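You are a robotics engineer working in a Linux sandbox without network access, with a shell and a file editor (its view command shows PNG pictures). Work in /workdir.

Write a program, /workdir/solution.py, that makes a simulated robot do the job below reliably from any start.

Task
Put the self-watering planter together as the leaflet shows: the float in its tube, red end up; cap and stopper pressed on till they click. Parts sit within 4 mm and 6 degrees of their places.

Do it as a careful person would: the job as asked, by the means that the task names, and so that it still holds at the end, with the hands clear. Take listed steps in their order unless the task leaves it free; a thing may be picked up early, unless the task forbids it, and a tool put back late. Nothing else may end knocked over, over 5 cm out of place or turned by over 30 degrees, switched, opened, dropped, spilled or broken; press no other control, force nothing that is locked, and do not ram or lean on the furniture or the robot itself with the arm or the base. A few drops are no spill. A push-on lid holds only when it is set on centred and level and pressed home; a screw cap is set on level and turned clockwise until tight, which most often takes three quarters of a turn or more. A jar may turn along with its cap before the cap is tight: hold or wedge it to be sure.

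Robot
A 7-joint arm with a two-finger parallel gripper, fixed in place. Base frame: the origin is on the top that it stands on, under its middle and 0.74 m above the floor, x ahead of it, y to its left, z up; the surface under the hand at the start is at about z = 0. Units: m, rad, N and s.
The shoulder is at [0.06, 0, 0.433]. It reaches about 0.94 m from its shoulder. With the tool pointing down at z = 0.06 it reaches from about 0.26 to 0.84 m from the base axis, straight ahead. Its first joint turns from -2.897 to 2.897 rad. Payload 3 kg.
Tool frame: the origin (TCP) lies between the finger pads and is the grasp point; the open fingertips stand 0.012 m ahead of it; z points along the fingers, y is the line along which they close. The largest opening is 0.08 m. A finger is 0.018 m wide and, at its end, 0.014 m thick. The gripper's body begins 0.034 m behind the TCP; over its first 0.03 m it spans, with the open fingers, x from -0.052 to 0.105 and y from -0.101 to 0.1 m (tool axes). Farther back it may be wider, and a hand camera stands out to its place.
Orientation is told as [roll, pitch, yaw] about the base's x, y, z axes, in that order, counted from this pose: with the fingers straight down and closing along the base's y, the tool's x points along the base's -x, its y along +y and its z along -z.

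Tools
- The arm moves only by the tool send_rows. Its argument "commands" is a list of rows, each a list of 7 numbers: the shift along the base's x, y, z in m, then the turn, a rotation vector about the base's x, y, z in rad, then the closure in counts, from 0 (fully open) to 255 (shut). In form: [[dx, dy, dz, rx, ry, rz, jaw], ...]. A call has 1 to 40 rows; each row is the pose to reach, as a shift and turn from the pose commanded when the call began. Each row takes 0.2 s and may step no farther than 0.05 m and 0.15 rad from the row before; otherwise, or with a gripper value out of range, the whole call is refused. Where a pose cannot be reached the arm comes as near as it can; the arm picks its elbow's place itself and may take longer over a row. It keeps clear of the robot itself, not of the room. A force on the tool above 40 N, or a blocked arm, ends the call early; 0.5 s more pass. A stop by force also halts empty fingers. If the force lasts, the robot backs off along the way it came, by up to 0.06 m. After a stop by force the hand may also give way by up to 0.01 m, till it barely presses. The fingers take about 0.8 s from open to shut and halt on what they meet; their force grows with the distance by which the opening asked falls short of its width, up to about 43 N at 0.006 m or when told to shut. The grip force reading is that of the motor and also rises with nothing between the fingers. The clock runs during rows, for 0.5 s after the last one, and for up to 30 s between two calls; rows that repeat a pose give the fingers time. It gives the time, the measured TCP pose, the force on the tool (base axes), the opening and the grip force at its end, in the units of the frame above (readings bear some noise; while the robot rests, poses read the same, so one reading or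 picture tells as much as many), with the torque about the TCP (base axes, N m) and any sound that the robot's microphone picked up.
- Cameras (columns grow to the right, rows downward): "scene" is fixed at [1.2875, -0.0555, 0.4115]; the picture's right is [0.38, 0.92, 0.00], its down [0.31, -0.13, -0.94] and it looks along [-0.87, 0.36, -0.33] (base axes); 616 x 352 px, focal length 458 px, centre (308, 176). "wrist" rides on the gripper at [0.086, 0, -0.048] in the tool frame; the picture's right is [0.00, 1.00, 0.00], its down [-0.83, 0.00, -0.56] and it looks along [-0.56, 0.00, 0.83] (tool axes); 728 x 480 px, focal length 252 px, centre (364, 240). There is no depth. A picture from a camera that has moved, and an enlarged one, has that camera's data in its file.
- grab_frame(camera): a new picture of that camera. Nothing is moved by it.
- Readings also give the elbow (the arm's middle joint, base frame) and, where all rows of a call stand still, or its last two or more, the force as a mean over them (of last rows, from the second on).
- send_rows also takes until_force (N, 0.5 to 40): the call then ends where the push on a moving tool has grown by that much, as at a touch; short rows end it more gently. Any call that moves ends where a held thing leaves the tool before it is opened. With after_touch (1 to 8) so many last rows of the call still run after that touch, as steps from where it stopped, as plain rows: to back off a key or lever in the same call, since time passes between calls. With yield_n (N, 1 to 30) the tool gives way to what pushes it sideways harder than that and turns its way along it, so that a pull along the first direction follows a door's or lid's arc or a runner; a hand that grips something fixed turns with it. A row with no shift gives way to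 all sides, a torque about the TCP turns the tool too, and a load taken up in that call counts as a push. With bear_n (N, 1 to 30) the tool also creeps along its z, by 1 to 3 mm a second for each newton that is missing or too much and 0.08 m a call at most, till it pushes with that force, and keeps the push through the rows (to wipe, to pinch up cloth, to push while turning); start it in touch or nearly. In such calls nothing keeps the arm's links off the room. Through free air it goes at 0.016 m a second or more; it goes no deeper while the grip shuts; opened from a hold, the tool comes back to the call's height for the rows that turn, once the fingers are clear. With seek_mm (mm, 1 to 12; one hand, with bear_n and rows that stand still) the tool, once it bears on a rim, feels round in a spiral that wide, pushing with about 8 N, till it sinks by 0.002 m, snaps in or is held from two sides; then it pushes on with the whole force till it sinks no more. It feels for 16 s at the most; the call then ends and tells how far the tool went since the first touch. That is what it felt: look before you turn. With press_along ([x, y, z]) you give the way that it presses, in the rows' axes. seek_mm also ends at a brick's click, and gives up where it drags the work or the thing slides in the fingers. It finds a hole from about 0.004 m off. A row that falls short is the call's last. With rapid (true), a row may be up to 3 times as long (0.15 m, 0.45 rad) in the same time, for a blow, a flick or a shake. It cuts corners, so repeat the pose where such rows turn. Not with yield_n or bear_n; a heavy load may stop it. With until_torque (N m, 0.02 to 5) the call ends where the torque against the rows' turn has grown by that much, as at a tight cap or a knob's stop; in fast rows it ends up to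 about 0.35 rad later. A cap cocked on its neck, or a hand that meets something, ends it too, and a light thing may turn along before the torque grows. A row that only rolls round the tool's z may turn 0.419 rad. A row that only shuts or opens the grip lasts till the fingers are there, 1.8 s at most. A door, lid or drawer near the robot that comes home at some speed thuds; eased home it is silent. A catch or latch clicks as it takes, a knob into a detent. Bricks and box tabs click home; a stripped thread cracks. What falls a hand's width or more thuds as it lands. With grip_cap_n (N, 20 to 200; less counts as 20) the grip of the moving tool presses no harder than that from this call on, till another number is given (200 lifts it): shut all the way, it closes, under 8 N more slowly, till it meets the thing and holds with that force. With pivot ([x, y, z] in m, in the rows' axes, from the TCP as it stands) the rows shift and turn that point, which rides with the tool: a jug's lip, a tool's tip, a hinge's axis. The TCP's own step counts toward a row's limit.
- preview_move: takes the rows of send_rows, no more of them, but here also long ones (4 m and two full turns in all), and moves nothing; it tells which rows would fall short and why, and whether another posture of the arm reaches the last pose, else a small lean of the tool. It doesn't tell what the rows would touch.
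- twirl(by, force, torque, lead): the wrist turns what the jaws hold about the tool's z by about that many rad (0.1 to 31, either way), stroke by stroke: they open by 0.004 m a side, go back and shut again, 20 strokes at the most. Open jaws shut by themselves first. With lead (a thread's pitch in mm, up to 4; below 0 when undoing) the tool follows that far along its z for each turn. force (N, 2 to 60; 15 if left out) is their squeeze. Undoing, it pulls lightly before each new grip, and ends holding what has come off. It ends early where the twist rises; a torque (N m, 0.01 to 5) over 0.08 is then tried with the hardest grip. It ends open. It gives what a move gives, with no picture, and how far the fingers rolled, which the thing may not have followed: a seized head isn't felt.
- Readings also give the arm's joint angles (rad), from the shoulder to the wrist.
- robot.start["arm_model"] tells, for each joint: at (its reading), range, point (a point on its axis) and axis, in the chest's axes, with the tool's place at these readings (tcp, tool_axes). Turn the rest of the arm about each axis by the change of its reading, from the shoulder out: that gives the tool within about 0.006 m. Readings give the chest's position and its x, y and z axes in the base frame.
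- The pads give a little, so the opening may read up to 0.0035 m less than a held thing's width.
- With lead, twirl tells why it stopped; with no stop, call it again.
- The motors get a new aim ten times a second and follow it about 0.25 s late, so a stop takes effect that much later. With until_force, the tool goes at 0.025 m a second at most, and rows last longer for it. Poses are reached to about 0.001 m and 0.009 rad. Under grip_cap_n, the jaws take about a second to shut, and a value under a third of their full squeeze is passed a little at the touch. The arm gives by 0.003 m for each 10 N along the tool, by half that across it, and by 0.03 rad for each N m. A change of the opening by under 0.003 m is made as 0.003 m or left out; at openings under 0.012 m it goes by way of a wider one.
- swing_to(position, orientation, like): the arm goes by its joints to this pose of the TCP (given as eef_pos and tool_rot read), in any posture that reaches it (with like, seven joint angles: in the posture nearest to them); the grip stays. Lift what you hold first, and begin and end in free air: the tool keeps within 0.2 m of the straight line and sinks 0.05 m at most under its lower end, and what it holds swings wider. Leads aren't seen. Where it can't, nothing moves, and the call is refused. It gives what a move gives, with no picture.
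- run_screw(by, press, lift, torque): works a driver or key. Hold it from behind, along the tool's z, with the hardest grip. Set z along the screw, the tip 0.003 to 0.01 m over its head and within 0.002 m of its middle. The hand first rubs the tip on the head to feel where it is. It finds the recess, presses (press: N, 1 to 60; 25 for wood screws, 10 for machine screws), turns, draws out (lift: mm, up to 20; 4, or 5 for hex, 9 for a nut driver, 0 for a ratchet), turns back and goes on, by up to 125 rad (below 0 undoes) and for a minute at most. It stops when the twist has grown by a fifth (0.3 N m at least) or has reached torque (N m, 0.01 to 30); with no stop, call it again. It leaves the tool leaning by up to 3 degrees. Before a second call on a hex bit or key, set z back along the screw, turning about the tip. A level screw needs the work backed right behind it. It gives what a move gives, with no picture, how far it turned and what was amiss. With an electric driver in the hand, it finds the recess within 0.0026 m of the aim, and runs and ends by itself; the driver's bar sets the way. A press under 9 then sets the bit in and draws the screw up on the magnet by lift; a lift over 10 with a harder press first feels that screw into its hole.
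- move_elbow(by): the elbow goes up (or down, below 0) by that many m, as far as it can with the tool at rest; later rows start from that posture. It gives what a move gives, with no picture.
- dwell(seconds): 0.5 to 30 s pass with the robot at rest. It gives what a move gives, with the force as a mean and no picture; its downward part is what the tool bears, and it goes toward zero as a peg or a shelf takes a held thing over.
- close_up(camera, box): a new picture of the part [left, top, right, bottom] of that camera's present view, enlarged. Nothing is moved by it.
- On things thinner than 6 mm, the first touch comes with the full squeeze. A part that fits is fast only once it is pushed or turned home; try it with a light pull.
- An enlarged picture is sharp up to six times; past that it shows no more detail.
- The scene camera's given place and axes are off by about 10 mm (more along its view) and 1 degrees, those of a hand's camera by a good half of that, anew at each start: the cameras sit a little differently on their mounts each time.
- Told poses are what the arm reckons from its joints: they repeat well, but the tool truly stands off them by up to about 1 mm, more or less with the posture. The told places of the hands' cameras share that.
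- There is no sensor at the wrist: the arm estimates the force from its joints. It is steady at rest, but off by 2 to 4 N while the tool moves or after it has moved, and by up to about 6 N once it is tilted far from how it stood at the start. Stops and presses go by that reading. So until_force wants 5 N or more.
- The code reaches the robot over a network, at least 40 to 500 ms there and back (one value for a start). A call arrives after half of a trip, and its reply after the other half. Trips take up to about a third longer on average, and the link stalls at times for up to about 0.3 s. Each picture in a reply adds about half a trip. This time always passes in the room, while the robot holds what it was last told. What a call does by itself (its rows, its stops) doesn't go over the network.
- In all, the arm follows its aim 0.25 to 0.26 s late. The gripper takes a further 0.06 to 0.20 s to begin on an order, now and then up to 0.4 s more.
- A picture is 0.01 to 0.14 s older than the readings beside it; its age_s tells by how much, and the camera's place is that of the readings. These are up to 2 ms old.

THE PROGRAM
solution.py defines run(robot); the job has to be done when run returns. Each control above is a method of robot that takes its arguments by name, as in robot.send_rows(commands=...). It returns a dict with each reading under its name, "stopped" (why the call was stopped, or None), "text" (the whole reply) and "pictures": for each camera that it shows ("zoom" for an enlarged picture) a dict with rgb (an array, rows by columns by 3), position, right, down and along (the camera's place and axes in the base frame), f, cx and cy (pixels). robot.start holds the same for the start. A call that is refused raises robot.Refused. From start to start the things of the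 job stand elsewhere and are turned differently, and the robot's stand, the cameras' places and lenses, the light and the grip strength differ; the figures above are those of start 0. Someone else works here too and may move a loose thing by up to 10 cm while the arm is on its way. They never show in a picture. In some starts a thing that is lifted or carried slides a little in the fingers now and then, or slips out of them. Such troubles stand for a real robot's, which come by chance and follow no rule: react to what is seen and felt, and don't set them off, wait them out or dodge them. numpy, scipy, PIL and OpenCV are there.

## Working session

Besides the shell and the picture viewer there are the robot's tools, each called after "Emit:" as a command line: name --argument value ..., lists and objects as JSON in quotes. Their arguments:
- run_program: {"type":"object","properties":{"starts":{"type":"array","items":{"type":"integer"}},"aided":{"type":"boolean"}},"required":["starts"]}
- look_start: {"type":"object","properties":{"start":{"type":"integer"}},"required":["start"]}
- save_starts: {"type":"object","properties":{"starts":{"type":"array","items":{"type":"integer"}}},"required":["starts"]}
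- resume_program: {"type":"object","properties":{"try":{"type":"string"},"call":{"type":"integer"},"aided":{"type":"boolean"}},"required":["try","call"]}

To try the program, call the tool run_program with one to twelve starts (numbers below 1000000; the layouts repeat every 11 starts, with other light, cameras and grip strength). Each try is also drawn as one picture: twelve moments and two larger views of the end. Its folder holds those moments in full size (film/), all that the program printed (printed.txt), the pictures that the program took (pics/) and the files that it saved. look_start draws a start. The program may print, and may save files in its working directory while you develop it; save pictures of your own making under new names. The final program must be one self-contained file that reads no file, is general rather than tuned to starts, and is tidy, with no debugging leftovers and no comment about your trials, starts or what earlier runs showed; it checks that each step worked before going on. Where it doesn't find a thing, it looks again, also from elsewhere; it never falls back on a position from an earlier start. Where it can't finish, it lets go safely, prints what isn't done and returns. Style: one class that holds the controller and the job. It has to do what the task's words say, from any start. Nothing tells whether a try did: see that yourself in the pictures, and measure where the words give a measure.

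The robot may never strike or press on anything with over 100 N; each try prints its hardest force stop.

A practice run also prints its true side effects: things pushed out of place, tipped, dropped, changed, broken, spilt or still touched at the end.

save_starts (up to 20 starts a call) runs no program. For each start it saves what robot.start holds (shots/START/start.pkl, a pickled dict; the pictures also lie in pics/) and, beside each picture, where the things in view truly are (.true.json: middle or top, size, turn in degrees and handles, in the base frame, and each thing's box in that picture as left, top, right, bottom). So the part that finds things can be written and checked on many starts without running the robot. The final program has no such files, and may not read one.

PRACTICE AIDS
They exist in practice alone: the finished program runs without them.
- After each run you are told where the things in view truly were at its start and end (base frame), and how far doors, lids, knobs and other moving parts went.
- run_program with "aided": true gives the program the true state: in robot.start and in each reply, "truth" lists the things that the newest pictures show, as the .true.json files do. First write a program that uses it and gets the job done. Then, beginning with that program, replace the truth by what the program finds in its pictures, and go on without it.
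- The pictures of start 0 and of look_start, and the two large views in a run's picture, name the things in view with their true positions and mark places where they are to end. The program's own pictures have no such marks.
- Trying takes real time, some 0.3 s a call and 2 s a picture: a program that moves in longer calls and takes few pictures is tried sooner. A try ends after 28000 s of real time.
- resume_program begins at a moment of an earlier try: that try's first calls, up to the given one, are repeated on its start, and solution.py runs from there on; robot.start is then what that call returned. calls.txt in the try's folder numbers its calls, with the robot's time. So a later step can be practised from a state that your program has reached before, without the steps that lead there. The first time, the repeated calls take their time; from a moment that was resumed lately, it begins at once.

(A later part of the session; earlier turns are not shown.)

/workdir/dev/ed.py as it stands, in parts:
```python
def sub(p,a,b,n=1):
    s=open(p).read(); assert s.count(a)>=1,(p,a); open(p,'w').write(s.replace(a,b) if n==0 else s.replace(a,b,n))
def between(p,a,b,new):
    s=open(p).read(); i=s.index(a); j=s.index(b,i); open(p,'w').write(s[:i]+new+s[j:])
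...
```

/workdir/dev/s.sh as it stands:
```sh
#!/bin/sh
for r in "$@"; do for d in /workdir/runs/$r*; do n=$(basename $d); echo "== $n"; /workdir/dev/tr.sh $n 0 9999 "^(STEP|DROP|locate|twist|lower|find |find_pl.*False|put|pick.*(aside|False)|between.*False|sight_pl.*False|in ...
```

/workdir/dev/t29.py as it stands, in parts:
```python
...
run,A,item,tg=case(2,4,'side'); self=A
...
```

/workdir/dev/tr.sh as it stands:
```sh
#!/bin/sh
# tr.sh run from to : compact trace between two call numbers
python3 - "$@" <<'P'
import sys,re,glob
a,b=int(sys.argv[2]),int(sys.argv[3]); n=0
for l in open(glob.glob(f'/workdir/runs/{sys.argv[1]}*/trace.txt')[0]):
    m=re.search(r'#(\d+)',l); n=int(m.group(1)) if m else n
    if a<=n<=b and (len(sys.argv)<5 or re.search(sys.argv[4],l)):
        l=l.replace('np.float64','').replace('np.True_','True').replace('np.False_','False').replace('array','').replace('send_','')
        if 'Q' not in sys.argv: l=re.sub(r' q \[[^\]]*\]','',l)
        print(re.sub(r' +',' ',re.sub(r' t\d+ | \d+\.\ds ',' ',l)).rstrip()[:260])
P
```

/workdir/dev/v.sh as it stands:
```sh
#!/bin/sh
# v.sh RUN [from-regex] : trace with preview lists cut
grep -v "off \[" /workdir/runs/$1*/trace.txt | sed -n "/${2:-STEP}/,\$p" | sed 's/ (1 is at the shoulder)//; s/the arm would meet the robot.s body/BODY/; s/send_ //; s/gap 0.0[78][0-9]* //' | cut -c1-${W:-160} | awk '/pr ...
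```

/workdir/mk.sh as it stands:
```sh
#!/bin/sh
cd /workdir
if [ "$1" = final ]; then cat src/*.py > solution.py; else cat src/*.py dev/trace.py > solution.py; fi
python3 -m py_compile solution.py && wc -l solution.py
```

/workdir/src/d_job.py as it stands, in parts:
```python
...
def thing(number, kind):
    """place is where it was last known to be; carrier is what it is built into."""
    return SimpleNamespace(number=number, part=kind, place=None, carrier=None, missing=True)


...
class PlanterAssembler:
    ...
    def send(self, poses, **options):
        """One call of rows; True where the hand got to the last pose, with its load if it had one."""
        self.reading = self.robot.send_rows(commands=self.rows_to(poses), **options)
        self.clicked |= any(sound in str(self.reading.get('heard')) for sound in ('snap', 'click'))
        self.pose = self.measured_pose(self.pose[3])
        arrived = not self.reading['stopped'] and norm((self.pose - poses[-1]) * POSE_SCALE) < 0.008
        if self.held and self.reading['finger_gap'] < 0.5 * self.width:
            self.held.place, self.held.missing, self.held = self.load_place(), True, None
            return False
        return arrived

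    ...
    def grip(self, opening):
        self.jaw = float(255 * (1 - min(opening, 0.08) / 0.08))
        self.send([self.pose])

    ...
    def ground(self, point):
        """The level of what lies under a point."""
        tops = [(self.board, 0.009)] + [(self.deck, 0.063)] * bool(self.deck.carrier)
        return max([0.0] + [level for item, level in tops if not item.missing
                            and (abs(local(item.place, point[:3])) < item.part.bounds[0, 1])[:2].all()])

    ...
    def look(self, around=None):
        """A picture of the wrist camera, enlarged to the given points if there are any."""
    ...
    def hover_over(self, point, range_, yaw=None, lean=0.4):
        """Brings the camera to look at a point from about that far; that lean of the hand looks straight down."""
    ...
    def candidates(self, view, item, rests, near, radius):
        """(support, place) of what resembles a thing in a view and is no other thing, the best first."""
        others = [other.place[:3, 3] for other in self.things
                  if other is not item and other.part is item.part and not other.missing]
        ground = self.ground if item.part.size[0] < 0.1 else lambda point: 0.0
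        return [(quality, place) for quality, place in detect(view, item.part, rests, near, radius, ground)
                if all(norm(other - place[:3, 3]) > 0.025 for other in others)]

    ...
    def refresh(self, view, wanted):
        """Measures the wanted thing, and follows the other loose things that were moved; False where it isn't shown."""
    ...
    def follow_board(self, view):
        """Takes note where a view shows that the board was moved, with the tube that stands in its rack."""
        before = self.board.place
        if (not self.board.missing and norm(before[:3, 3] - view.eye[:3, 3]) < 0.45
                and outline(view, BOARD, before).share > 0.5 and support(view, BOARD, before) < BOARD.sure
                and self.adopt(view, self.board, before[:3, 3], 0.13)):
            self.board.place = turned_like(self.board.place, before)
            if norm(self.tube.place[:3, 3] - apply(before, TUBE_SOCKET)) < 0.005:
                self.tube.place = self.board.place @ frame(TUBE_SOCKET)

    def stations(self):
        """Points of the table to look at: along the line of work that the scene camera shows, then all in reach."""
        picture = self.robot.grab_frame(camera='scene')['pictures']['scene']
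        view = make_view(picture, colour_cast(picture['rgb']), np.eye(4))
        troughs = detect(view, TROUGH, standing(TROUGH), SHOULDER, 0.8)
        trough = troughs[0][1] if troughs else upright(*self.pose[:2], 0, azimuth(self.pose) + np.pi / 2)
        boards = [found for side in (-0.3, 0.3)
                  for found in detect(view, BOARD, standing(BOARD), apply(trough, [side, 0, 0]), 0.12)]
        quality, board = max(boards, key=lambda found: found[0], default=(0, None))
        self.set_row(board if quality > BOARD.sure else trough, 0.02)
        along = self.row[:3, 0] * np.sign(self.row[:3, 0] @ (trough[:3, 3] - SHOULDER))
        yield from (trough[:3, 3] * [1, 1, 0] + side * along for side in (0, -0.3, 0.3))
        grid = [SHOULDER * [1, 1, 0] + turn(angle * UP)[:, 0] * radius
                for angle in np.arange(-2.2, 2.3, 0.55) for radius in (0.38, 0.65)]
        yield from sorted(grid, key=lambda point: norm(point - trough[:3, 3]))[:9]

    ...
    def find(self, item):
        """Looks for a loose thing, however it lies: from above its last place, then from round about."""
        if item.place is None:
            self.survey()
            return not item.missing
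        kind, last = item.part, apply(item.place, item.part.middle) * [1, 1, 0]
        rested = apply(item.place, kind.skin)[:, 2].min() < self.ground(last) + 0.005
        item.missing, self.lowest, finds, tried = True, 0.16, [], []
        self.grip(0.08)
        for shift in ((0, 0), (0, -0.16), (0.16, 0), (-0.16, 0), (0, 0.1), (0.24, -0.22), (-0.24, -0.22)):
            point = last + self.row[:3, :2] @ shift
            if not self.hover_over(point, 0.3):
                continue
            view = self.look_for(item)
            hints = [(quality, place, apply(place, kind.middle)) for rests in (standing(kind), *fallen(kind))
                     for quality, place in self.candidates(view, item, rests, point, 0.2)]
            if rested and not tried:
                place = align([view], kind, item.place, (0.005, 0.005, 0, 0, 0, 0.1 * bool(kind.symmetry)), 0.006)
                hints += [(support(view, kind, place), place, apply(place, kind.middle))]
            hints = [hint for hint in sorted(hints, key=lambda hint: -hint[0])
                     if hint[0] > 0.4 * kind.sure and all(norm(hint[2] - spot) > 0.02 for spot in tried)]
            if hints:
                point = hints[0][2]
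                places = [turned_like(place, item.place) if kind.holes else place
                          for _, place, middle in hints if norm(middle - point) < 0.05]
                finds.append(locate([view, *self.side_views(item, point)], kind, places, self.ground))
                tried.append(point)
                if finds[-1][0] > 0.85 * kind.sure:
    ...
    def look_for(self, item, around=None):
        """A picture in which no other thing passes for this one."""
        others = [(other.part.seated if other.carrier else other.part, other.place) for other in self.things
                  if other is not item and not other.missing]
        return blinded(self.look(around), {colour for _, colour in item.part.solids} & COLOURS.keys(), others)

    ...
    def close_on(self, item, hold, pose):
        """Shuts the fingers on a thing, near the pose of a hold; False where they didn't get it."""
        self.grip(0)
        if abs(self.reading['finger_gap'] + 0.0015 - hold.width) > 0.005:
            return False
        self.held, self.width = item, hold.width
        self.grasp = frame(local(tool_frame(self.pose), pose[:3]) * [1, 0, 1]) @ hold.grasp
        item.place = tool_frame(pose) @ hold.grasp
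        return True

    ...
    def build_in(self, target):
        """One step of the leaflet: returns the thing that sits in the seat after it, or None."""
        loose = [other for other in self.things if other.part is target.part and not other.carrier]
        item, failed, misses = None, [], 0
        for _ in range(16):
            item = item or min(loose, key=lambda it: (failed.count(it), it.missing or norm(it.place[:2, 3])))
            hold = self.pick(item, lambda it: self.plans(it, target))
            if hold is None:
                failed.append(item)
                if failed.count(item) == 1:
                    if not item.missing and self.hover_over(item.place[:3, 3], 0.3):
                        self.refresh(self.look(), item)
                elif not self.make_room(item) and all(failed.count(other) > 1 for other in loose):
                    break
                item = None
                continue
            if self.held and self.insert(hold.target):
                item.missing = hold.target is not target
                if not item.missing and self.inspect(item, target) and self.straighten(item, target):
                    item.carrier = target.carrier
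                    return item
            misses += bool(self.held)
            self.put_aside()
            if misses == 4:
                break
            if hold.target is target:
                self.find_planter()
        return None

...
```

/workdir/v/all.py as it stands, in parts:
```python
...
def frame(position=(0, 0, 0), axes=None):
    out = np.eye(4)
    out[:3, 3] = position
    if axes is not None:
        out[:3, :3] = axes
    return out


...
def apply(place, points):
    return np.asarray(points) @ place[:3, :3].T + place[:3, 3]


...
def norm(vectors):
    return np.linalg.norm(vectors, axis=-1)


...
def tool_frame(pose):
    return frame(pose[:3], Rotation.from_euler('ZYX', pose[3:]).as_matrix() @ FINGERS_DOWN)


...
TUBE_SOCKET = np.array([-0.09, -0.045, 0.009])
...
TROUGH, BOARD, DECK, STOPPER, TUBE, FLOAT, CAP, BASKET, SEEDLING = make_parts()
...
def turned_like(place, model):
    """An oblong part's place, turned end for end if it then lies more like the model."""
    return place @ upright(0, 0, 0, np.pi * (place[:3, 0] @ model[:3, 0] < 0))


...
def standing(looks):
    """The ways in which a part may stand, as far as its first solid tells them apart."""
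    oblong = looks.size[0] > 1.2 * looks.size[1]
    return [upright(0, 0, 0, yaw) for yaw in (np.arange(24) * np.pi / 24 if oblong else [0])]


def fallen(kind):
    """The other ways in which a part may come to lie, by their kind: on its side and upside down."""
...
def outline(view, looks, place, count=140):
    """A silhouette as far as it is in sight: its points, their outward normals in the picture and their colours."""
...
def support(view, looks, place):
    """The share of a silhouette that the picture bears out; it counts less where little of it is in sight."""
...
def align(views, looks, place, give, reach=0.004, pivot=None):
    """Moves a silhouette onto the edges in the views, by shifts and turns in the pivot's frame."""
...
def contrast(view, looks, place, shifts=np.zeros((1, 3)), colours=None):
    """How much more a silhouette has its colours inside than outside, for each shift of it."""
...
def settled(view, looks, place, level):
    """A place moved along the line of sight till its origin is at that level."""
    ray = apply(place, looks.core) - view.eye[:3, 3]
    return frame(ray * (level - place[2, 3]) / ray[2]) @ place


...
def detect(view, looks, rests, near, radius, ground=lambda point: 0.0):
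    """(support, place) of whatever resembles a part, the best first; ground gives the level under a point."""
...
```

```bash
cd /workdir; cat > /tmp/e.py <<'E'
exec(open('dev/ed.py').read())
between(D,"        before = self.board.place\n        if (not self.board.missing and norm(before","    def stations(self):","""        before = self.board.place
        if (self.board.missing or norm(before[:3, 3] - view.eye[:3, 3]) > 0.45
                or outline(view, BOARD, before).share < 0.5 or contrast(view, BOARD, before)[0] > 0.55):
            return
        for quality, place in detect(view, BOARD, standing(BOARD), before[:3, 3], 0.13)[:1]:
            place = align([view], BOARD, settled(view, BOARD, place, 0), (0.005, 0.005, 0, 0, 0, 0.03))
            if quality > BOARD.sure and contrast(view, BOARD, place)[0] > contrast(view, BOARD, before)[0] + 0.25:
                self.board.place = turned_like(place, before)
                if norm(self.tube.place[:3, 3] - apply(before, TUBE_SOCKET)) < 0.005:
                    self.tube.place = self.board.place @ frame(TUBE_SOCKET)

""")
sub(D,"""        if self.held and self.reading['finger_gap'] < 0.5 * self.width:
""","""        if self.held and (self.reading['finger_gap'] < 0.5 * self.width or 'left the' in str(self.reading['stopped'])):
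""")
sub(D,'''    """place is where it was last known to be; carrier is what it is built into."""
    return SimpleNamespace(number=number, part=kind, place=None, carrier=None, missing=True)''','''    """place is where it was last known to be, origin where it was last taken from; carrier is what it is built into."""
    return SimpleNamespace(number=number, part=kind, place=None, origin=None, carrier=None, missing=True)''')
sub(D,"        item.place = tool_frame(pose) @ hold.grasp\n","        item.place = item.origin = tool_frame(pose) @ hold.grasp\n")
between(D,"        rested = apply(item.place, kind.skin)[:, 2].min()","            hints = [hint for hint in sorted(hints","""        former = [item.place] * int(apply(item.place, kind.skin)[:, 2].min() < self.ground(last) + 0.005)
        former += [item.origin] * (item.origin is not None)
        shifts = ((0, 0), (0, -0.16), (0.16, 0), (-0.16, 0), (0, 0.1), (0.24, -0.22), (-0.24, -0.22))
        points = [last + self.row[:3, :2] @ shift for shift in shifts] + [place[:3, 3] * [1, 1, 0] for place in former]
        item.missing, self.lowest, finds, tried = True, 0.16, [], []
        self.grip(0.08)
        for point in points:
            if not self.hover_over(point, 0.3):
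                continue
            view = self.look_for(item)
            hints = [(quality, place, apply(place, kind.middle)) for rests in (standing(kind), *fallen(kind))
                     for quality, place in self.candidates(view, item, rests, point, 0.2)]
            for place in former:
                place = align([view], kind, place, (0.003, 0.003, 0, 0, 0, 0.1 * bool(kind.symmetry)), 0.005)
                near = norm(place[:2, 3] - point[:2]) < 0.05
                hints += [(max(support(view, kind, place), 0.5 * kind.sure * near), place, apply(place, kind.middle))]
""")
sub(D,"""                    if not item.missing and self.hover_over(item.place[:3, 3], 0.3):
                        self.refresh(self.look(), item)
""","""                    if not item.missing and self.hover_over(item.place[:3, 3], 0.3):
                        item.missing = not self.refresh(self.look(), item)
""")
E
python3 /tmp/e.py; grep -n "def find(self" -A42 src/d_job.py; grep -n "things" dev/trace.py | tail -5 | cut -c1-250
```

```text
667:    def find(self, item):
668-        """Looks for a loose thing, however it lies: from above its last place, then from round about."""
669-        if item.place is None:
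670-            self.survey()
671-            return not item.missing
672-        kind, last = item.part, apply(item.place, item.part.middle) * [1, 1, 0]
673-        former = [item.place] * int(apply(item.place, kind.skin)[:, 2].min() < self.ground(last) + 0.005)
674-        former += [item.origin] * (item.origin is not None)
675-        shifts = ((0, 0), (0, -0.16), (0.16, 0), (-0.16, 0), (0, 0.1), (0.24, -0.22), (-0.24, -0.22))
676-        points = [last + self.row[:3, :2] @ shift for shift in shifts] + [place[:3, 3] * [1, 1, 0] for place in former]
677-        item.missing, self.lowest, finds, tried = True, 0.16, [], []
678-        self.grip(0.08)
679-        for point in points:
680-            if not self.hover_over(point, 0.3):
681-                continue
682-            view = self.look_for(item)
683-            hints = [(quality, place, apply(place, kind.middle)) for rests in (standing(kind), *fallen(kind))
684-                     for quality, place in self.candidates(view, item, rests, point, 0.2)]
685-            for place in former:
686-                place = align([view], kind, place, (0.003, 0.003, 0, 0, 0, 0.1 * bool(kind.symmetry)), 0.005)
687-                near = norm(place[:2, 3] - point[:2]) < 0.05
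688-                hints += [(max(support(view, kind, place), 0.5 * kind.sure * near), place, apply(place, kind.middle))]
689-            hints = [hint for hint in sorted(hints, key=lambda hint: -hint[0])
690-                     if hint[0] > 0.4 * kind.sure and all(norm(hint[2] - spot) > 0.02 for spot in tried)]
691-            if hints:
692-                point = hints[0][2]
693-                places = [turned_like(place, item.place) if kind.holes else place
694-                          for _, place, middle in hints if norm(middle - point) < 0.05]
695-                finds.append(locate([view, *self.side_views(item, point)], kind, places, self.ground))
696-                tried.append(point)
697-                if finds[-1][0] > 0.85 * kind.sure:
698-                    break
699-        quality, place = max(finds, key=lambda find: find[0], default=(0, None))
700-        if quality > 0.6 * kind.sure:
701-            item.place, item.missing = place, False
702-        self.lowest = 0.0
703-        return not item.missing
704-
705-    def look_for(self, item, around=None):
706-        """A picture in which no other thing passes for this one."""
707-        others = [(other.part.seated if other.carrier else other.part, other.place) for other in self.things
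708-                  if other is not item and not other.missing]
709-        return blinded(self.look(around), {colour for _, colour in item.part.solids} & COLOURS.keys(), others)
87:        return s.things[i]
88:    ids=[id(t) for t in s.things]
89:    st={k:v for k,v in vars(s).items() if k not in('robot','things','trough','deck','stopper','cap','float','board','tube','held')}
90:    pickle.dump(dict(st=st,things=[(t.place,t.carrier and ids.index(id(t.carrier)),t.missing) for t in s.things],done=_T['done'],pics=_T['pics']),open('state_%d.pkl'%s.robot.n,'wb'))
110:        for t,(p,c,m) in zip(A.things,S['things']): t.place,t.carrier,t.missing=p,None if c is None else A.things[c],m
```

```bash
cd /workdir; ./mk.sh; awk 'length>120' src/*.py; rm -rf src_046; cp -r src src_046; dev/s.sh 046_start220 046_start217 046_start215 | cut -c1-1200
```

```text
2195 solution.py
== 046_start220
 #34deck: [0.2 0.4 1.3] #52stopper: [ 0. -0.5 -0.8] #72tube: [ 0.9 -0. -0.5] #92float: [ 0.2 -0.5 30.8] #109cap: between_fingers #116 False cap err[-67.5 -5.9 -0. ] L 0.84 [0.836 0.241 0.016] 0 find #129  cap err[-0.6 -0.5 0. ] sight_planter #141 False deck err[ 0.6 -0.9 0.6] dyaw0.5 sight_planter #147 False deck err[ 0.6 -0.9 0.6] dyaw0.5 [0.9 1.2 0.5] #160basket: [ 0.6 -0.2 0.7] #177basket: [ 0.2 0.1 -0.1] #195seedling: [0.5 0. 0.4] inspect #212  seedling err[-0.2 -0.8 0.3] dyaw0.2 #212seedling: [-0.2 0.4 -1.9] inspect #231  seedling err[-1.7 -0.1 0.5] dyaw0.2 inspect #237  seedling err[-0.8 0.1 0.3] dyaw0.7 inspect #240  seedling err[-0.6 0.1 0.4] dyaw-0.3 
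== 046_start217
 #31deck: noplan L 0.98 [-0.213 0.262 0.012] 0 find #57  deck err[-0.2 -0.5 -0.1] dyaw0.2 [-0.1 0.4 0.2] #76stopper: [-0.2 0.2 -1.9] #96tube: [-0.4 -0.1 -0.1] #113float: [-0.2 0.1 30.6] #130cap: [ 0.1 1.2 -0.1] #148basket: [ 0. 0.2 -0.9] #165basket: [-0.1 0.2 -1.2] #183seedling: [-0.4 -0.5 -0.2] inspect #200  seedling err[ 0. -0.4 0. ] dyaw-0.3 #200seedling: [ 0.3 -0. -1. ] inspect #218  seedling err[0.2 1.1 0.2] dyaw0.5 inspect #221  seedling err[0.7 0.8 0.1] dyaw0.0 inspect #224  seedling err[0. 0.5 0.2] dyaw0.3 
== 046_start215
 #34deck: [0.1 0.1 1.3] #52stopper: False[-0.2 0.4 2.2] [ 0.4 -0.1 -1.8] #82tube: [ 0.2 0.5 -0.3] #99float: [-0.3 0.3 30.6] #116cap: [0.4 0.2 0.1] #134basket: [-0.1 0.6 -1. ] #151basket: [-0.1 0.1 -0.8] #169seedling: [-0. 0.7 0.1] inspect #186  seedling err[-1.7 1.4 0.8] dyaw-0.5 #186seedling: [ 0.2 0.5 -1.3] inspect #205  seedling err[-1.2 0.5 0.8] dyaw0.6 inspect #208  seedling err[-1.5 0.4 0.9] dyaw0.1 inspect #211  seedling err[-1. 0.8 0.8] dyaw0.2 
```

Emit:
run_program --starts '[216,221,222,223,224,225,226,227,228,229]' --aided true

```text
start 216: the program ran to its end; ended at 538 s after 212 calls; force stops 0; side effects: none; picture: runs/047_start216/film.png
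truly, at the start (base frame, m): planter trough middle [0.305, 0.265, 0.035], turned -13.0 degrees; planter deck middle [0.007, 0.274, 0.012], turned 7.0 degrees; gauge tube middle [0.545, 0.235, 0.061], turned 0.0 degrees; gauge float middle [0.605, 0.235, 0.053], turned 0.0 degrees; net basket middle [0.535, 0.315, 0.032], turned 0.0 degrees; seedling plug middle [0.675, 0.315, 0.056], turned 0.0 degrees; net basket middle [0.607, 0.315, 0.032], turned 0.0 degrees; seedling plug middle [0.738, 0.315, 0.056], turned 0.0 degrees; filler stopper middle [0.735, 0.235, 0.021], turned 0.0 degrees; gauge cap middle [0.67, 0.235, 0.016], turned 0.0 degrees; seedling board middle [0.635, 0.28, 0.018], turned 0.0 degrees
truly, at the end (base frame, m): planter trough middle [0.305, 0.265, 0.035], turned -13.0 degrees; planter deck middle [0.306, 0.264, 0.07], turned -13.0 degrees; gauge tube middle [0.411, 0.24, 0.062], turned 2.0 degrees; gauge float middle [0.412, 0.239, 0.058], turned 4.0 degrees; net basket middle [0.36, 0.25, 0.051], turned 17.0 degrees; seedling plug middle [0.361, 0.251, 0.079], turned -14.0 degrees; net basket middle [0.251, 0.276, 0.051], turned 11.0 degrees; seedling plug middle [0.25, 0.277, 0.079], turned -13.0 degrees; filler stopper middle [0.306, 0.264, 0.084], turned -6.0 degrees; gauge cap middle [0.411, 0.24, 0.111], turned 2.0 degrees; yellow t-shirt middle [0.426, 0.508, 0.032], its own corners (two of the hem, then the upper outer ends) [[0.43, 0.429, 0.001], [0.422, 0.501, 0.001], [0.524, 0.557, 0.001], [0.349, 0.453, 0.001]], the middle of its top edge [0.448, 0.592, 0.005], 20% lying open; planter leaflet middle [-0.015, 0.529, 0.133], turned -7.0 degrees

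start 221: the program ran to its end; ended at 531 s after 207 calls; force stops 0; side effects: none; picture: runs/047_start221/film.png
truly, at the start (base frame, m): planter trough middle [0.312, 0.268, 0.035], turned 1.0 degrees; planter deck middle [0.007, 0.296, 0.012], turned 24.0 degrees; gauge tube middle [0.545, 0.235, 0.061], turned 0.0 degrees; gauge float middle [0.605, 0.235, 0.053], turned 0.0 degrees; net basket middle [0.535, 0.315, 0.032], turned 0.0 degrees; seedling plug middle [0.675, 0.315, 0.056], turned 0.0 degrees; net basket middle [0.607, 0.315, 0.032], turned 0.0 degrees; seedling plug middle [0.738, 0.315, 0.056], turned 0.0 degrees; filler stopper middle [0.735, 0.235, 0.021], turned 0.0 degrees; gauge cap middle [0.67, 0.235, 0.016], turned 0.0 degrees; seedling board middle [0.635, 0.28, 0.018], turned 0.0 degrees
truly, at the end (base frame, m): planter trough middle [0.312, 0.268, 0.035], turned 1.0 degrees; planter deck middle [0.313, 0.268, 0.07], turned 1.0 degrees; gauge tube middle [0.422, 0.27, 0.062], turned 4.0 degrees; gauge float middle [0.422, 0.27, 0.058], turned 1.0 degrees; net basket middle [0.368, 0.268, 0.051], turned -89.0 degrees; seedling plug middle [0.369, 0.268, 0.079], turned 2.0 degrees; net basket middle [0.257, 0.267, 0.051], turned 24.0 degrees; seedling plug middle [0.257, 0.267, 0.079], turned 1.0 degrees; filler stopper middle [0.313, 0.268, 0.084], turned 1.0 degrees; gauge cap middle [0.422, 0.27, 0.111], turned 1.0 degrees; yellow t-shirt middle [0.426, 0.508, 0.032], its own corners (two of the hem, then the upper outer ends) [[0.431, 0.429, 0.001], [0.422, 0.501, 0.001], [0.524, 0.557, 0.001], [0.349, 0.453, 0.001]], the middle of its top edge [0.448, 0.592, 0.005], 20% lying open; seedling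 board middle [0.635, 0.279, 0.018], turned 0.0 degrees

start 222: the program ran to its end; ended at 589 s after 221 calls; force stops 0; side effects: none; picture: runs/047_start222/film.png
truly, at the start (base frame, m): planter trough middle [0.423, 0.297, 0.035], turned -3.0 degrees; planter deck middle [0.12, 0.291, 0.012], turned -18.0 degrees; gauge tube middle [0.645, 0.235, 0.061], turned 0.0 degrees; gauge float middle [0.705, 0.235, 0.053], turned 0.0 degrees; net basket middle [0.635, 0.315, 0.032], turned 0.0 degrees; seedling plug middle [0.775, 0.315, 0.056], turned 0.0 degrees; net basket middle [0.707, 0.315, 0.032], turned 0.0 degrees; seedling plug middle [0.838, 0.315, 0.056], turned 0.0 degrees; filler stopper middle [0.835, 0.235, 0.021], turned 0.0 degrees; gauge cap middle [0.77, 0.235, 0.016], turned 0.0 degrees; seedling board middle [0.735, 0.28, 0.018], turned 0.0 degrees; yellow t-shirt middle [0.526, 0.508, 0.032], its own corners (two of the hem, then the upper outer ends) [[0.531, 0.429, 0.001], [0.522, 0.501, 0.001], [0.624, 0.557, 0.001], [0.449, 0.453, 0.001]], the middle of its top edge [0.548, 0.592, 0.005], 20% lying open
truly, at the end (base frame, m): planter trough middle [0.423, 0.297, 0.035], turned -3.0 degrees; planter deck middle [0.424, 0.298, 0.07], turned -3.0 degrees; gauge tube middle [0.533, 0.292, 0.062], turned -3.0 degrees; gauge float middle [0.534, 0.292, 0.058], turned -4.0 degrees; net basket middle [0.481, 0.294, 0.051], turned 19.0 degrees; seedling plug middle [0.481, 0.295, 0.079], turned -3.0 degrees; net basket middle [0.367, 0.3, 0.051], turned 12.0 degrees; seedling plug middle [0.367, 0.301, 0.079], turned -3.0 degrees; filler stopper middle [0.424, 0.298, 0.084], turned 20.0 degrees; gauge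 cap middle [0.533, 0.292, 0.111], turned -10.0 degrees; yellow t-shirt middle [0.526, 0.508, 0.032], its own corners (two of the hem, then the upper outer ends) [[0.531, 0.429, 0.001], [0.522, 0.501, 0.001], [0.624, 0.557, 0.001], [0.449, 0.453, 0.001]], the middle of its top edge [0.548, 0.592, 0.005], 20% lying open; seedling board middle [0.735, 0.28, 0.018], turned 0.0 degrees; planter leaflet middle [0.165, 0.531, 0.133], turned 6.0 degrees

start 223: the program ran to its end; ended at 493 s after 198 calls; force stops 0; side effects: none; picture: runs/047_start223/film.png
truly, at the start (base frame, m): planter trough middle [0.427, 0.294, 0.035], turned 4.0 degrees; planter deck middle [0.112, 0.265, 0.012], turned -18.0 degrees; gauge tube middle [0.645, 0.235, 0.061], turned 0.0 degrees; gauge float middle [0.705, 0.235, 0.053], turned 0.0 degrees; net basket middle [0.635, 0.315, 0.032], turned 0.0 degrees; seedling plug middle [0.775, 0.315, 0.056], turned 0.0 degrees; net basket middle [0.707, 0.315, 0.032], turned 0.0 degrees; seedling plug middle [0.838, 0.315, 0.056], turned 0.0 degrees; filler stopper middle [0.835, 0.235, 0.021], turned 0.0 degrees; gauge cap middle [0.77, 0.235, 0.016], turned 0.0 degrees; planter leaflet middle [0.195, 0.527, 0.133], turned -2.0 degrees; yellow t-shirt middle [0.526, 0.508, 0.032], its own corners (two of the hem, then the upper outer ends) [[0.531, 0.429, 0.001], [0.522, 0.501, 0.001], [0.624, 0.557, 0.001], [0.449, 0.453, 0.001]], the middle of its top edge [0.548, 0.592, 0.005], 20% lying open
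truly, at the end (base frame, m): planter trough middle [0.427, 0.294, 0.035], turned 4.0 degrees; planter deck middle [0.428, 0.294, 0.07], turned 4.0 degrees; gauge tube middle [0.537, 0.301, 0.062], turned -4.0 degrees; gauge float middle [0.538, 0.3, 0.058], turned -4.0 degrees; net basket middle [0.484, 0.296, 0.051], turned 11.0 degrees; seedling plug middle [0.485, 0.297, 0.079], turned 4.0 degrees; net basket middle [0.371, 0.29, 0.051], turned 19.0 degrees; seedling plug middle [0.371, 0.291, 0.079], turned 4.0 degrees; filler stopper middle [0.428, 0.294, 0.084], turned -12.0 degrees; gauge cap middle [0.537, 0.301, 0.111], turned 3.0 degrees; yellow t-shirt middle [0.526, 0.508, 0.032], its own corners (two of the hem, then the upper outer ends) [[0.531, 0.429, 0.001], [0.522, 0.501, 0.001], [0.624, 0.557, 0.001], [0.449, 0.453, 0.001]], the middle of its top edge [0.548, 0.592, 0.005], 20% lying open; seedling board middle [0.735, 0.28, 0.018], turned 0.0 degrees; planter leaflet middle [0.195, 0.527, 0.133], turned -2.0 degrees

start 224: the program ran to its end; ended at 527 s after 206 calls; force stops 0; side effects: none; picture: runs/047_start224/film.png
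truly, at the start (base frame, m): planter trough middle [0.403, 0.262, 0.035], turned 11.0 degrees; planter deck middle [0.079, 0.27, 0.012], turned 14.0 degrees; gauge tube middle [0.645, 0.235, 0.061], turned 0.0 degrees; gauge float middle [0.705, 0.235, 0.053], turned 0.0 degrees; net basket middle [0.635, 0.315, 0.032], turned 0.0 degrees; seedling plug middle [0.775, 0.315, 0.056], turned 0.0 degrees; net basket middle [0.707, 0.315, 0.032], turned 0.0 degrees; seedling plug middle [0.838, 0.315, 0.056], turned 0.0 degrees; filler stopper middle [0.835, 0.235, 0.021], turned 0.0 degrees; gauge cap middle [0.77, 0.235, 0.016], turned 0.0 degrees; yellow t-shirt middle [0.526, 0.508, 0.032], its own corners (two of the hem, then the upper outer ends) [[0.531, 0.429, 0.001], [0.522, 0.501, 0.001], [0.624, 0.557, 0.001], [0.449, 0.453, 0.001]], the middle of its top edge [0.548, 0.592, 0.005], 20% lying open; seedling board middle [0.735, 0.28, 0.018], turned 0.0 degrees; planter leaflet middle [0.112, 0.524, 0.133], turned -2.0 degrees
truly, at the end (base frame, m): planter trough middle [0.403, 0.262, 0.035], turned 11.0 degrees; planter deck middle [0.402, 0.262, 0.07], turned 11.0 degrees; gauge tube middle [0.509, 0.282, 0.062], turned 4.0 degrees; gauge float middle [0.51, 0.283, 0.058], turned 3.0 degrees; net basket middle [0.458, 0.272, 0.051], turned -73.0 degrees; seedling plug middle [0.458, 0.272, 0.079], turned 10.0 degrees; net basket middle [0.348, 0.252, 0.051], turned -5.0 degrees; seedling plug middle [0.347, 0.251, 0.079], turned 10.0 degrees; filler stopper middle [0.402, 0.262, 0.084], turned -4.0 degrees; gauge cap middle [0.509, 0.282, 0.111], turned 3.0 degrees; yellow t-shirt middle [0.526, 0.508, 0.032], its own corners (two of the hem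, then the upper outer ends) [[0.531, 0.429, 0.001], [0.522, 0.501, 0.001], [0.624, 0.557, 0.001], [0.449, 0.453, 0.001]], the middle of its top edge [0.548, 0.592, 0.005], 20% lying open; seedling board middle [0.735, 0.28, 0.018], turned 0.0 degrees

start 225: the program ran to its end; ended at 521 s after 209 calls; force stops 0; side effects: none; picture: runs/047_start225/film.png
truly, at the start (base frame, m): planter trough middle [0.408, 0.297, 0.035], turned 3.0 degrees; planter deck middle [0.098, 0.261, 0.012], turned 16.0 degrees; gauge tube middle [0.645, 0.235, 0.061], turned 0.0 degrees; gauge float middle [0.705, 0.235, 0.053], turned 0.0 degrees; net basket middle [0.635, 0.315, 0.032], turned 0.0 degrees; seedling plug middle [0.775, 0.315, 0.056], turned 0.0 degrees; net basket middle [0.707, 0.315, 0.032], turned 0.0 degrees; seedling plug middle [0.838, 0.315, 0.056], turned 0.0 degrees; filler stopper middle [0.835, 0.235, 0.021], turned 0.0 degrees; gauge cap middle [0.77, 0.235, 0.016], turned 0.0 degrees; seedling board middle [0.735, 0.28, 0.018], turned 0.0 degrees
truly, at the end (base frame, m): planter trough middle [0.408, 0.297, 0.035], turned 3.0 degrees; planter deck middle [0.409, 0.297, 0.07], turned 3.0 degrees; gauge tube middle [0.517, 0.303, 0.062], turned 4.0 degrees; gauge float middle [0.517, 0.305, 0.058], turned 3.0 degrees; net basket middle [0.464, 0.3, 0.051], turned 11.0 degrees; seedling plug middle [0.464, 0.3, 0.079], turned 5.0 degrees; net basket middle [0.353, 0.295, 0.051], turned 19.0 degrees; seedling plug middle [0.353, 0.293, 0.079], turned 4.0 degrees; filler stopper middle [0.409, 0.297, 0.084], turned -11.0 degrees; gauge cap middle [0.517, 0.303, 0.111], turned 4.0 degrees; yellow t-shirt middle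 [0.526, 0.508, 0.032], its own corners (two of the hem, then the upper outer ends) [[0.531, 0.429, 0.001], [0.522, 0.501, 0.001], [0.624, 0.557, 0.001], [0.449, 0.453, 0.001]], the middle of its top edge [0.548, 0.592, 0.005], 20% lying open; seedling board middle [0.735, 0.28, 0.018], turned 0.0 degrees; planter leaflet middle [0.139, 0.53, 0.133], turned 9.0 degrees

start 226: the program ran to its end; ended at 747 s after 309 calls; force stops 0; side effects: wp seedling1 on the floor; picture: runs/047_start226/film.png
truly, at the start (base frame, m): planter trough middle [0.305, 0.3, 0.035], turned -11.0 degrees; planter deck middle [0.012, 0.276, 0.012], turned 16.0 degrees; gauge tube middle [0.544, 0.229, 0.061], turned 0.0 degrees; gauge float middle [0.604, 0.229, 0.053], turned 0.0 degrees; net basket middle [0.534, 0.309, 0.032], turned 0.0 degrees; seedling plug middle [0.674, 0.31, 0.056], turned 0.0 degrees; net basket middle [0.606, 0.309, 0.032], turned 0.0 degrees; seedling plug middle [0.737, 0.31, 0.056], turned 0.0 degrees; filler stopper middle [0.734, 0.23, 0.021], turned 0.0 degrees; gauge cap middle [0.669, 0.23, 0.016], turned 0.0 degrees; seedling board middle [0.634, 0.274, 0.018], turned 0.0 degrees
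truly, at the end (base frame, m): planter trough middle [0.305, 0.3, 0.035], turned -11.0 degrees; planter deck middle [0.306, 0.3, 0.07], turned -11.0 degrees; gauge tube middle [0.412, 0.28, 0.062], turned -5.0 degrees; gauge float middle [0.411, 0.281, 0.058], turned 5.0 degrees; net basket middle [0.362, 0.29, 0.051], turned 72.0 degrees; seedling plug middle [0.361, 0.29, 0.079], turned -10.0 degrees; net basket middle [0.25, 0.311, 0.051], turned 4.0 degrees; filler stopper middle [0.306, 0.3, 0.084], turned -4.0 degrees; gauge cap middle [0.412, 0.28, 0.111], turned 4.0 degrees; yellow t-shirt middle [0.426, 0.508, 0.032], its own corners (two of the hem, then the upper outer ends) [[0.431, 0.429, 0.001], [0.422, 0.501, 0.001], [0.524, 0.557, 0.001], [0.349, 0.453, 0.001]], the middle of its top edge [0.448, 0.592, 0.005], 20% lying open; planter leaflet middle [0.041, 0.533, 0.133], turned 3.0 degrees
Not done: the seedling is not in its place, nor is what follows it in the leaflet.

start 227: the program ran to its end; ended at 526 s after 216 calls; force stops 0; side effects: none; picture: runs/047_start227/film.png
truly, at the start (base frame, m): planter trough middle [0.305, 0.265, 0.035], turned -13.0 degrees; planter deck middle [0.007, 0.274, 0.012], turned 7.0 degrees; gauge tube middle [0.545, 0.235, 0.061], turned 0.0 degrees; gauge float middle [0.605, 0.235, 0.053], turned 0.0 degrees; net basket middle [0.535, 0.315, 0.032], turned 0.0 degrees; seedling plug middle [0.675, 0.315, 0.056], turned 0.0 degrees; net basket middle [0.607, 0.315, 0.032], turned 0.0 degrees; seedling plug middle [0.738, 0.315, 0.056], turned 0.0 degrees; filler stopper middle [0.735, 0.235, 0.021], turned 0.0 degrees; gauge cap middle [0.67, 0.235, 0.016], turned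 0.0 degrees; yellow t-shirt middle [0.426, 0.508, 0.032], its own corners (two of the hem, then the upper outer ends) [[0.43, 0.429, 0.001], [0.422, 0.501, 0.001], [0.524, 0.557, 0.001], [0.349, 0.453, 0.001]], the middle of its top edge [0.448, 0.592, 0.005], 20% lying open; seedling board middle [0.635, 0.28, 0.018], turned 0.0 degrees; tea towel middle [0.732, 0.506, 0.023], its own corners [[0.594, 0.516, 0.001], [0.739, 0.437, 0.001], [0.84, 0.578, 0.001], [0.7, 0.584, 0.012]], 23% lying open
truly, at the end (base frame, m): planter trough middle [0.305, 0.265, 0.035], turned -13.0 degrees; planter deck middle [0.306, 0.264, 0.07], turned -13.0 degrees; gauge tube middle [0.41, 0.241, 0.062], turned 2.0 degrees; gauge float middle [0.411, 0.24, 0.058], turned 0.0 degrees; net basket middle [0.36, 0.251, 0.051], turned -103.0 degrees; seedling plug middle [0.36, 0.249, 0.079], turned -13.0 degrees; net basket middle [0.251, 0.277, 0.051], turned 2.0 degrees; seedling plug middle [0.251, 0.277, 0.079], turned -13.0 degrees; filler stopper middle [0.306, 0.264, 0.084], turned 1.0 degrees; gauge cap middle [0.41, 0.241, 0.111], turned 1.0 degrees; yellow t-shirt middle [0.426, 0.508, 0.032], its own corners (two of the hem, then the upper outer ends) [[0.43, 0.429, 0.001], [0.422, 0.501, 0.001], [0.524, 0.557, 0.001], [0.349, 0.453, 0.001]], the middle of its top edge [0.448, 0.592, 0.005], 20% lying open; planter leaflet middle [-0.015, 0.529, 0.133], turned -7.0 degrees
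truly, parts that move: brown carton back bottom flap turns from 90 (shut) to 0 (open) degrees: 0 at the start, 0 to 0 on the way, 0 at the end; brown carton front bottom flap turns from 90 (shut) to 0 (open) degrees: 0 at the start, 0 to 0 on the way, 0 at the end; brown carton left bottom flap turns from 90 (shut) to 0 (open) degrees: 0 at the start, 0 to 0 on the way, 0 at the end

start 228: the program ran to its end; ended at 702 s after 243 calls; force stops 0; side effects: none; picture: runs/047_start228/film.png
truly, at the start (base frame, m): planter trough middle [0.016, 0.448, 0.035], turned 28.0 degrees; planter deck middle [-0.226, 0.197, 0.012], turned 66.0 degrees; gauge tube middle [0.219, 0.552, 0.061], turned 45.0 degrees; gauge float middle [0.262, 0.594, 0.053], turned 45.0 degrees; net basket middle [0.155, 0.601, 0.032], turned 45.0 degrees; seedling plug middle [0.254, 0.7, 0.056], turned 45.0 degrees; net basket middle [0.206, 0.652, 0.032], turned 45.0 degrees; seedling plug middle [0.299, 0.745, 0.056], turned 45.0 degrees; filler stopper middle [0.353, 0.686, 0.021], turned 45.0 degrees; gauge cap middle [0.307, 0.64, 0.016], turned 45.0 degrees; yellow t-shirt middle [-0.058, 0.66, 0.032], its own corners (two of the hem, then the upper outer ends) [[0.001, 0.608, 0.001], [-0.056, 0.652, 0.001], [-0.024, 0.765, 0.001], [-0.074, 0.567, 0.001]], the middle of its top edge [-0.102, 0.735, 0.005], 20% lying open; seedling board middle [0.251, 0.647, 0.018], turned 45.0 degrees; planter leaflet middle [-0.358, 0.409, 0.133], turned 52.0 degrees
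truly, at the end (base frame, m): planter trough middle [0.016, 0.448, 0.035], turned 28.0 degrees; planter deck middle [0.015, 0.448, 0.07], turned 28.0 degrees; gauge tube middle [0.11, 0.498, 0.062], turned 45.0 degrees; gauge float middle [0.111, 0.497, 0.058], turned 42.0 degrees; net basket middle [0.064, 0.474, 0.051], turned 28.0 degrees; seedling plug middle [0.064, 0.474, 0.079], turned 28.0 degrees; net basket middle [-0.036, 0.422, 0.051], turned 50.0 degrees; seedling plug middle [-0.035, 0.422, 0.079], turned 28.0 degrees; filler stopper middle [0.015, 0.448, 0.084], turned 36.0 degrees; gauge cap middle [0.11, 0.498, 0.111], turned 43.0 degrees; yellow t-shirt middle [-0.058, 0.66, 0.032], its own corners (two of the hem, then the upper outer ends) [[0.001, 0.608, 0.001], [-0.056, 0.652, 0.001], [-0.024, 0.765, 0.001], [-0.074, 0.567, 0.001]], the middle of its top edge [-0.102, 0.735, 0.005], 20% lying open; seedling board middle [0.251, 0.647, 0.018], turned 45.0 degrees

start 229: the program ran to its end; ended at 1513 s after 592 calls; force stops 0; side effects: none; picture: runs/047_start229/film.png
truly, at the start (base frame, m): planter trough middle [0.408, 0.262, 0.035], turned 8.0 degrees; planter deck middle [0.068, 0.274, 0.012], turned -8.0 degrees; gauge tube middle [0.645, 0.235, 0.061], turned 0.0 degrees; gauge float middle [0.705, 0.235, 0.053], turned 0.0 degrees; net basket middle [0.635, 0.315, 0.032], turned 0.0 degrees; seedling plug middle [0.775, 0.315, 0.056], turned 0.0 degrees; net basket middle [0.707, 0.315, 0.032], turned 0.0 degrees; seedling plug middle [0.838, 0.315, 0.056], turned 0.0 degrees; filler stopper middle [0.835, 0.235, 0.021], turned 0.0 degrees; gauge cap middle [0.77, 0.235, 0.016], turned 0.0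 degrees; yellow t-shirt middle [0.526, 0.508, 0.032], its own corners (two of the hem, then the upper outer ends) [[0.531, 0.429, 0.001], [0.522, 0.501, 0.001], [0.624, 0.557, 0.001], [0.449, 0.453, 0.001]], the middle of its top edge [0.548, 0.592, 0.005], 20% lying open; planter leaflet middle [0.141, 0.538, 0.133], turned -2.0 degrees; seedling board middle [0.735, 0.28, 0.018], turned 0.0 degrees
truly, at the end (base frame, m): planter trough middle [0.408, 0.262, 0.035], turned 8.0 degrees; planter deck middle [0.409, 0.262, 0.07], turned 9.0 degrees; gauge tube middle [0.516, 0.279, 0.062], turned 1.0 degrees; gauge float middle [0.515, 0.279, 0.058], turned 41.0 degrees; net basket middle [0.464, 0.27, 0.051], turned 16.0 degrees; seedling plug middle [0.465, 0.271, 0.079], turned 10.0 degrees; net basket middle [0.353, 0.254, 0.051], turned 24.0 degrees; seedling plug middle [0.353, 0.254, 0.079], turned 9.0 degrees; filler stopper middle [0.409, 0.262, 0.084], turned 100.0 degrees; gauge cap middle [0.516, 0.279, 0.111], turned 3.0 degrees; yellow t-shirt middle [0.526, 0.508, 0.032], its own corners (two of the hem, then the upper outer ends) [[0.531, 0.429, 0.001], [0.522, 0.501, 0.001], [0.624, 0.557, 0.001], [0.449, 0.453, 0.001]], the middle of its top edge [0.548, 0.592, 0.005], 20% lying open; seedling board middle [0.735, 0.279, 0.018], turned 0.0 degrees
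```

```bash
cd /workdir; W=175 dev/v.sh 047_start226 | awk '/STEP .* seedling/{p++} p>1' | head -24; dev/s.sh 047_start229 | cut -c1-2600
```

```text
STEP #209 seedling
plan #210 6.8s ('seedling', (array([0.734, 0.312, 0.067, 3.138, 0.66 , 0.   ]), np.float64(0.055), array([-0.613,  0.002,  0.79 ]), np.float64(6.4)))
   #211 t567 [0.362 0.291 0.158] [ 0.62  0.02 -0.  ] gap 0.0542 F [1.4, 0.1, -0.1] q [ 1.2  0.3 -0.3  2.6  0.3  0.3 -0.1]    
   #212 t572 [0.648 0.318 0.158] [ 2.77  0.56 -0.  ] gap 0.0542 F [0.8, -0.5, 0.3] q [ 0.9  0.8 -0.5  1.9 -0.7  0.3 -1.5]    
   #213 t575 [0.701 0.312 0.111] [ 3.14  0.66 -0.  ] gap 0.0542 F [0.7, -1.0, -1.2] q [ 0.9  1.  -0.6  1.7 -0.8 -0.1 -1.6]    
refresh #214 0.2s (True, 'seedling@[0.736 0.312 0.056] err[-0.8  2.2  0.2] dyaw0.4 tilt0.0/0')
   #215 t577 [0.701 0.312 0.111] [-3.14  0.66  0.01] gap 0.0542 F [0.7, -1.1, -1.5] q [ 0.9  1.  -0.6  1.7 -0.8 -0.1 -1.6]    
   #216 t581 [0.734 0.312 0.067] [-3.14  0.66 -0.  ] gap 0.0542 F [0.6, -0.8, 0.4] q [ 0.8  1.2 -0.5  1.5 -0.8 -0.1 -1.6] 7   
between_fingers #217 0.1s (np.True_, 'seedling@[0.736 0.312 0.056] err[-0.8  2.2  0.2] dyaw0.4 tilt0.0/0')
   #218 t583 [0.734 0.312 0.067] [-3.13  0.66 -0.  ] gap 0.0339 F [0.3, -0.6, 1.1] q [ 0.8  1.2 -0.5  1.5 -0.8 -0.1 -1.6]    
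   #219 t584 [0.734 0.313 0.107] [-3.14  0.66 -0.  ] gap 0.0339 F [0.8, -0.5, -1.0] q [ 0.8  1.  -0.5  1.6 -0.8 -0.  -1.7]    
pick #219 7.9s (True, 'seedling', '')
low_way #219 0.6s [[0.73, 0.21, 0.11, 3.15], [0.48, 0.21, 0.11, 3.04]]
   #221 t590 [0.735 0.214 0.108] [-3.14  0.67 -0.  ] gap 0.0109 F [1.1, -0.9, -0.1] q [ 0.3  0.9 -0.1  1.6 -1.8  0.1 -1.1]   row 5: the held thing left the tool 
insert #221 3.2s (False, 'seedling')
   #223 t594 [ 0.768 -0.001  0.26 ] [ 2.83  0.67 -0.  ] gap 0.0097 F [0.9, -0.2, 0.3] q [-0.   0.6 -0.1  1.9 -1.2  0.1 -1.7]    
   #224 t597 swing [0.48  0.    0.334] [ 0. -0. -0.] gap 0.0094 F [2.9, -0.8, 0.2] q [ 0.  -0.2 -0.   2.6 -0.   0.8  0. ]    
   #226 t602 [0.368 0.3   0.241] [-0.   0.4  0. ] gap 0.0094 F [1.3, -0.4, 0.8] q [0.4 0.2 0.3 2.4 0.3 0.9 0.5]    
find_planter #227 1.1s (True, 'trough@[0.304 0.299 0.035] err[-0.7 -0.5  0. ] dyaw-0.5 tilt0.0/0')
   #228 t604 [0.368 0.3   0.241] [-0.    0.41  0.  ] F [1.2, -0.5, 0.8] q [0.4 0.2 0.3 2.4 0.3 0.9 0.5]    
   #230 t609 [0.752 0.154 0.223] [-1.31  0.4  -0.  ] F [2.5, 0.4, 0.6] q [0.1 0.8 0.  1.5 0.5 1.  1.2]    
   #233 t616 [0.809 0.065 0.2  ] [ 0.  -0.2  0. ] F [1.3, -0.5, 0.0] q [ 0.1  0.8  0.   1.5 -0.1  0.6  0.1]    
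   #236 t621 [0.84  0.068 0.203] [ 1.83  0.   -0.  ] F [0.6, 0.4, -0.5] q [-0.1  1.1  0.3  1.  -0.3  1.1 -1.6]    
locate 3 5 0.1 [0.839 0.066 0.047] 0
== 047_start229
 #34deck: False[ 0.8 -1.4 12.3] [ 0.6 -0.9 0. ] #76stopper: #87 LEFT L 0.97 [0.687 0.121 0.012] 180 find #100  stopper err[ 0.6 -0.6 0. ] tilt180.0/180 noplan pick #109  stopper aside [-0.5 0.4 -1.1] L 0.96 [0.506 0.096 0.015] 89 find #126  stopper err[ 0.9 -0.7 0.3] tilt89.4/94 pick #135  stopper aside [ 0.2 -0. 8.7] L 0.96 [0.535 0.104 0.015] 89 find #153  stopper err[ 1.6 -0.8 0.3] tilt89.4/94 pick #162  stopper aside [ 1.7 1.7 11. ] L 0.95 [0.54 0.103 0.015] 89 find #180  stopper err[ 0.8 -0.6 0.3] tilt89.4/94 pick #189  stopper aside [ 1.6 -0.1 10.9] L 0.94 [0.538 0.1 0.015] 89 find #207  stopper err[1.1 0.2 0.3] tilt89.4/94 pick #216  stopper aside [ 2.7 1.5 12. ] L 0.93 [0.539 0.101 0.015] 89 find #234  stopper err[ 0.6 -0.7 0.3] tilt89.4/94 pick #243  stopper aside [ 3.1 1.5 11.8] L 0.99 [0.555 0.113 0.012] 180 find #261  stopper err[ 1.5 -0.3 0. ] tilt180.0/180 noplan pick #270  stopper aside [ 0.2 0. -1.1] L 0.89 [0.504 0.089 0.015] 89 find #290  stopper err[ 1.5 -0.3 0.3] tilt89.4/93 pick #299  stopper aside [-0. 0.2 9. ] L 0.87 [0.536 0.09 0.015] 89 find #317  stopper err[ 1.3 -0.3 0.3] tilt89.4/94 pick #326  stopper aside [0.2 0.4 9.2] L 0.91 [0.537 0.095 0.015] 89 find #344  stopper err[ 0.7 -0.1 0.3] tilt89.4/94 pick #353  stopper aside [ 2.5 2.6 11.2] L 0.92 [0.541 0.095 0.015] 89 find #371  stopper err[ 0.7 -0.3 0.3] tilt89.4/94 pick #380  stopper aside [ 1.7 1.8 11.5] L 0.92 [0.538 0.094 0.015] 89 find #398  stopper err[ 0.7 -0.5 0.3] tilt89.4/94 pick #407  stopper aside [ 2.9 1.8 12.6] L 0.96 [0.539 0.098 0.015] 94 find #425  stopper err[1.3 0.1 0.1] tilt93.9/94 noplan sight_planter #437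 False deck err[ 0.6 -0.5 0.2] dyaw-0.1 [ 0.1 0.1 -1.4] #450tube: [ 0.2 0.4 -1. ] #470float: [-0.5 -0. 30.6] #487cap: sight_planter #499 False deck err[ 2. -0. 0.2] dyaw-0.4 sight_planter #505 False deck err[ 2. -0. 0.2] dyaw-0.4 [ 0.5 -0.3 -0.4] #511basket: [ 0.5 0.4 -1.4] #528basket: [ 0.2 0.8 -1. ] #545seedling: [-0.1 0.4 0.4] inspect #562  seedling err[ 0.2 -0.7 0.3] dyaw-0.0 #562seedling: [ 0. 0.3 -0.6] inspect #581  seedling err[1.7 0.8 0.3] dyaw-0.0 inspect #587  seedling err[0. 0.1 0.3] dyaw0.7 inspect #590  seedling err[ 0.7 -0.2 0.4] dyaw0.3 
```

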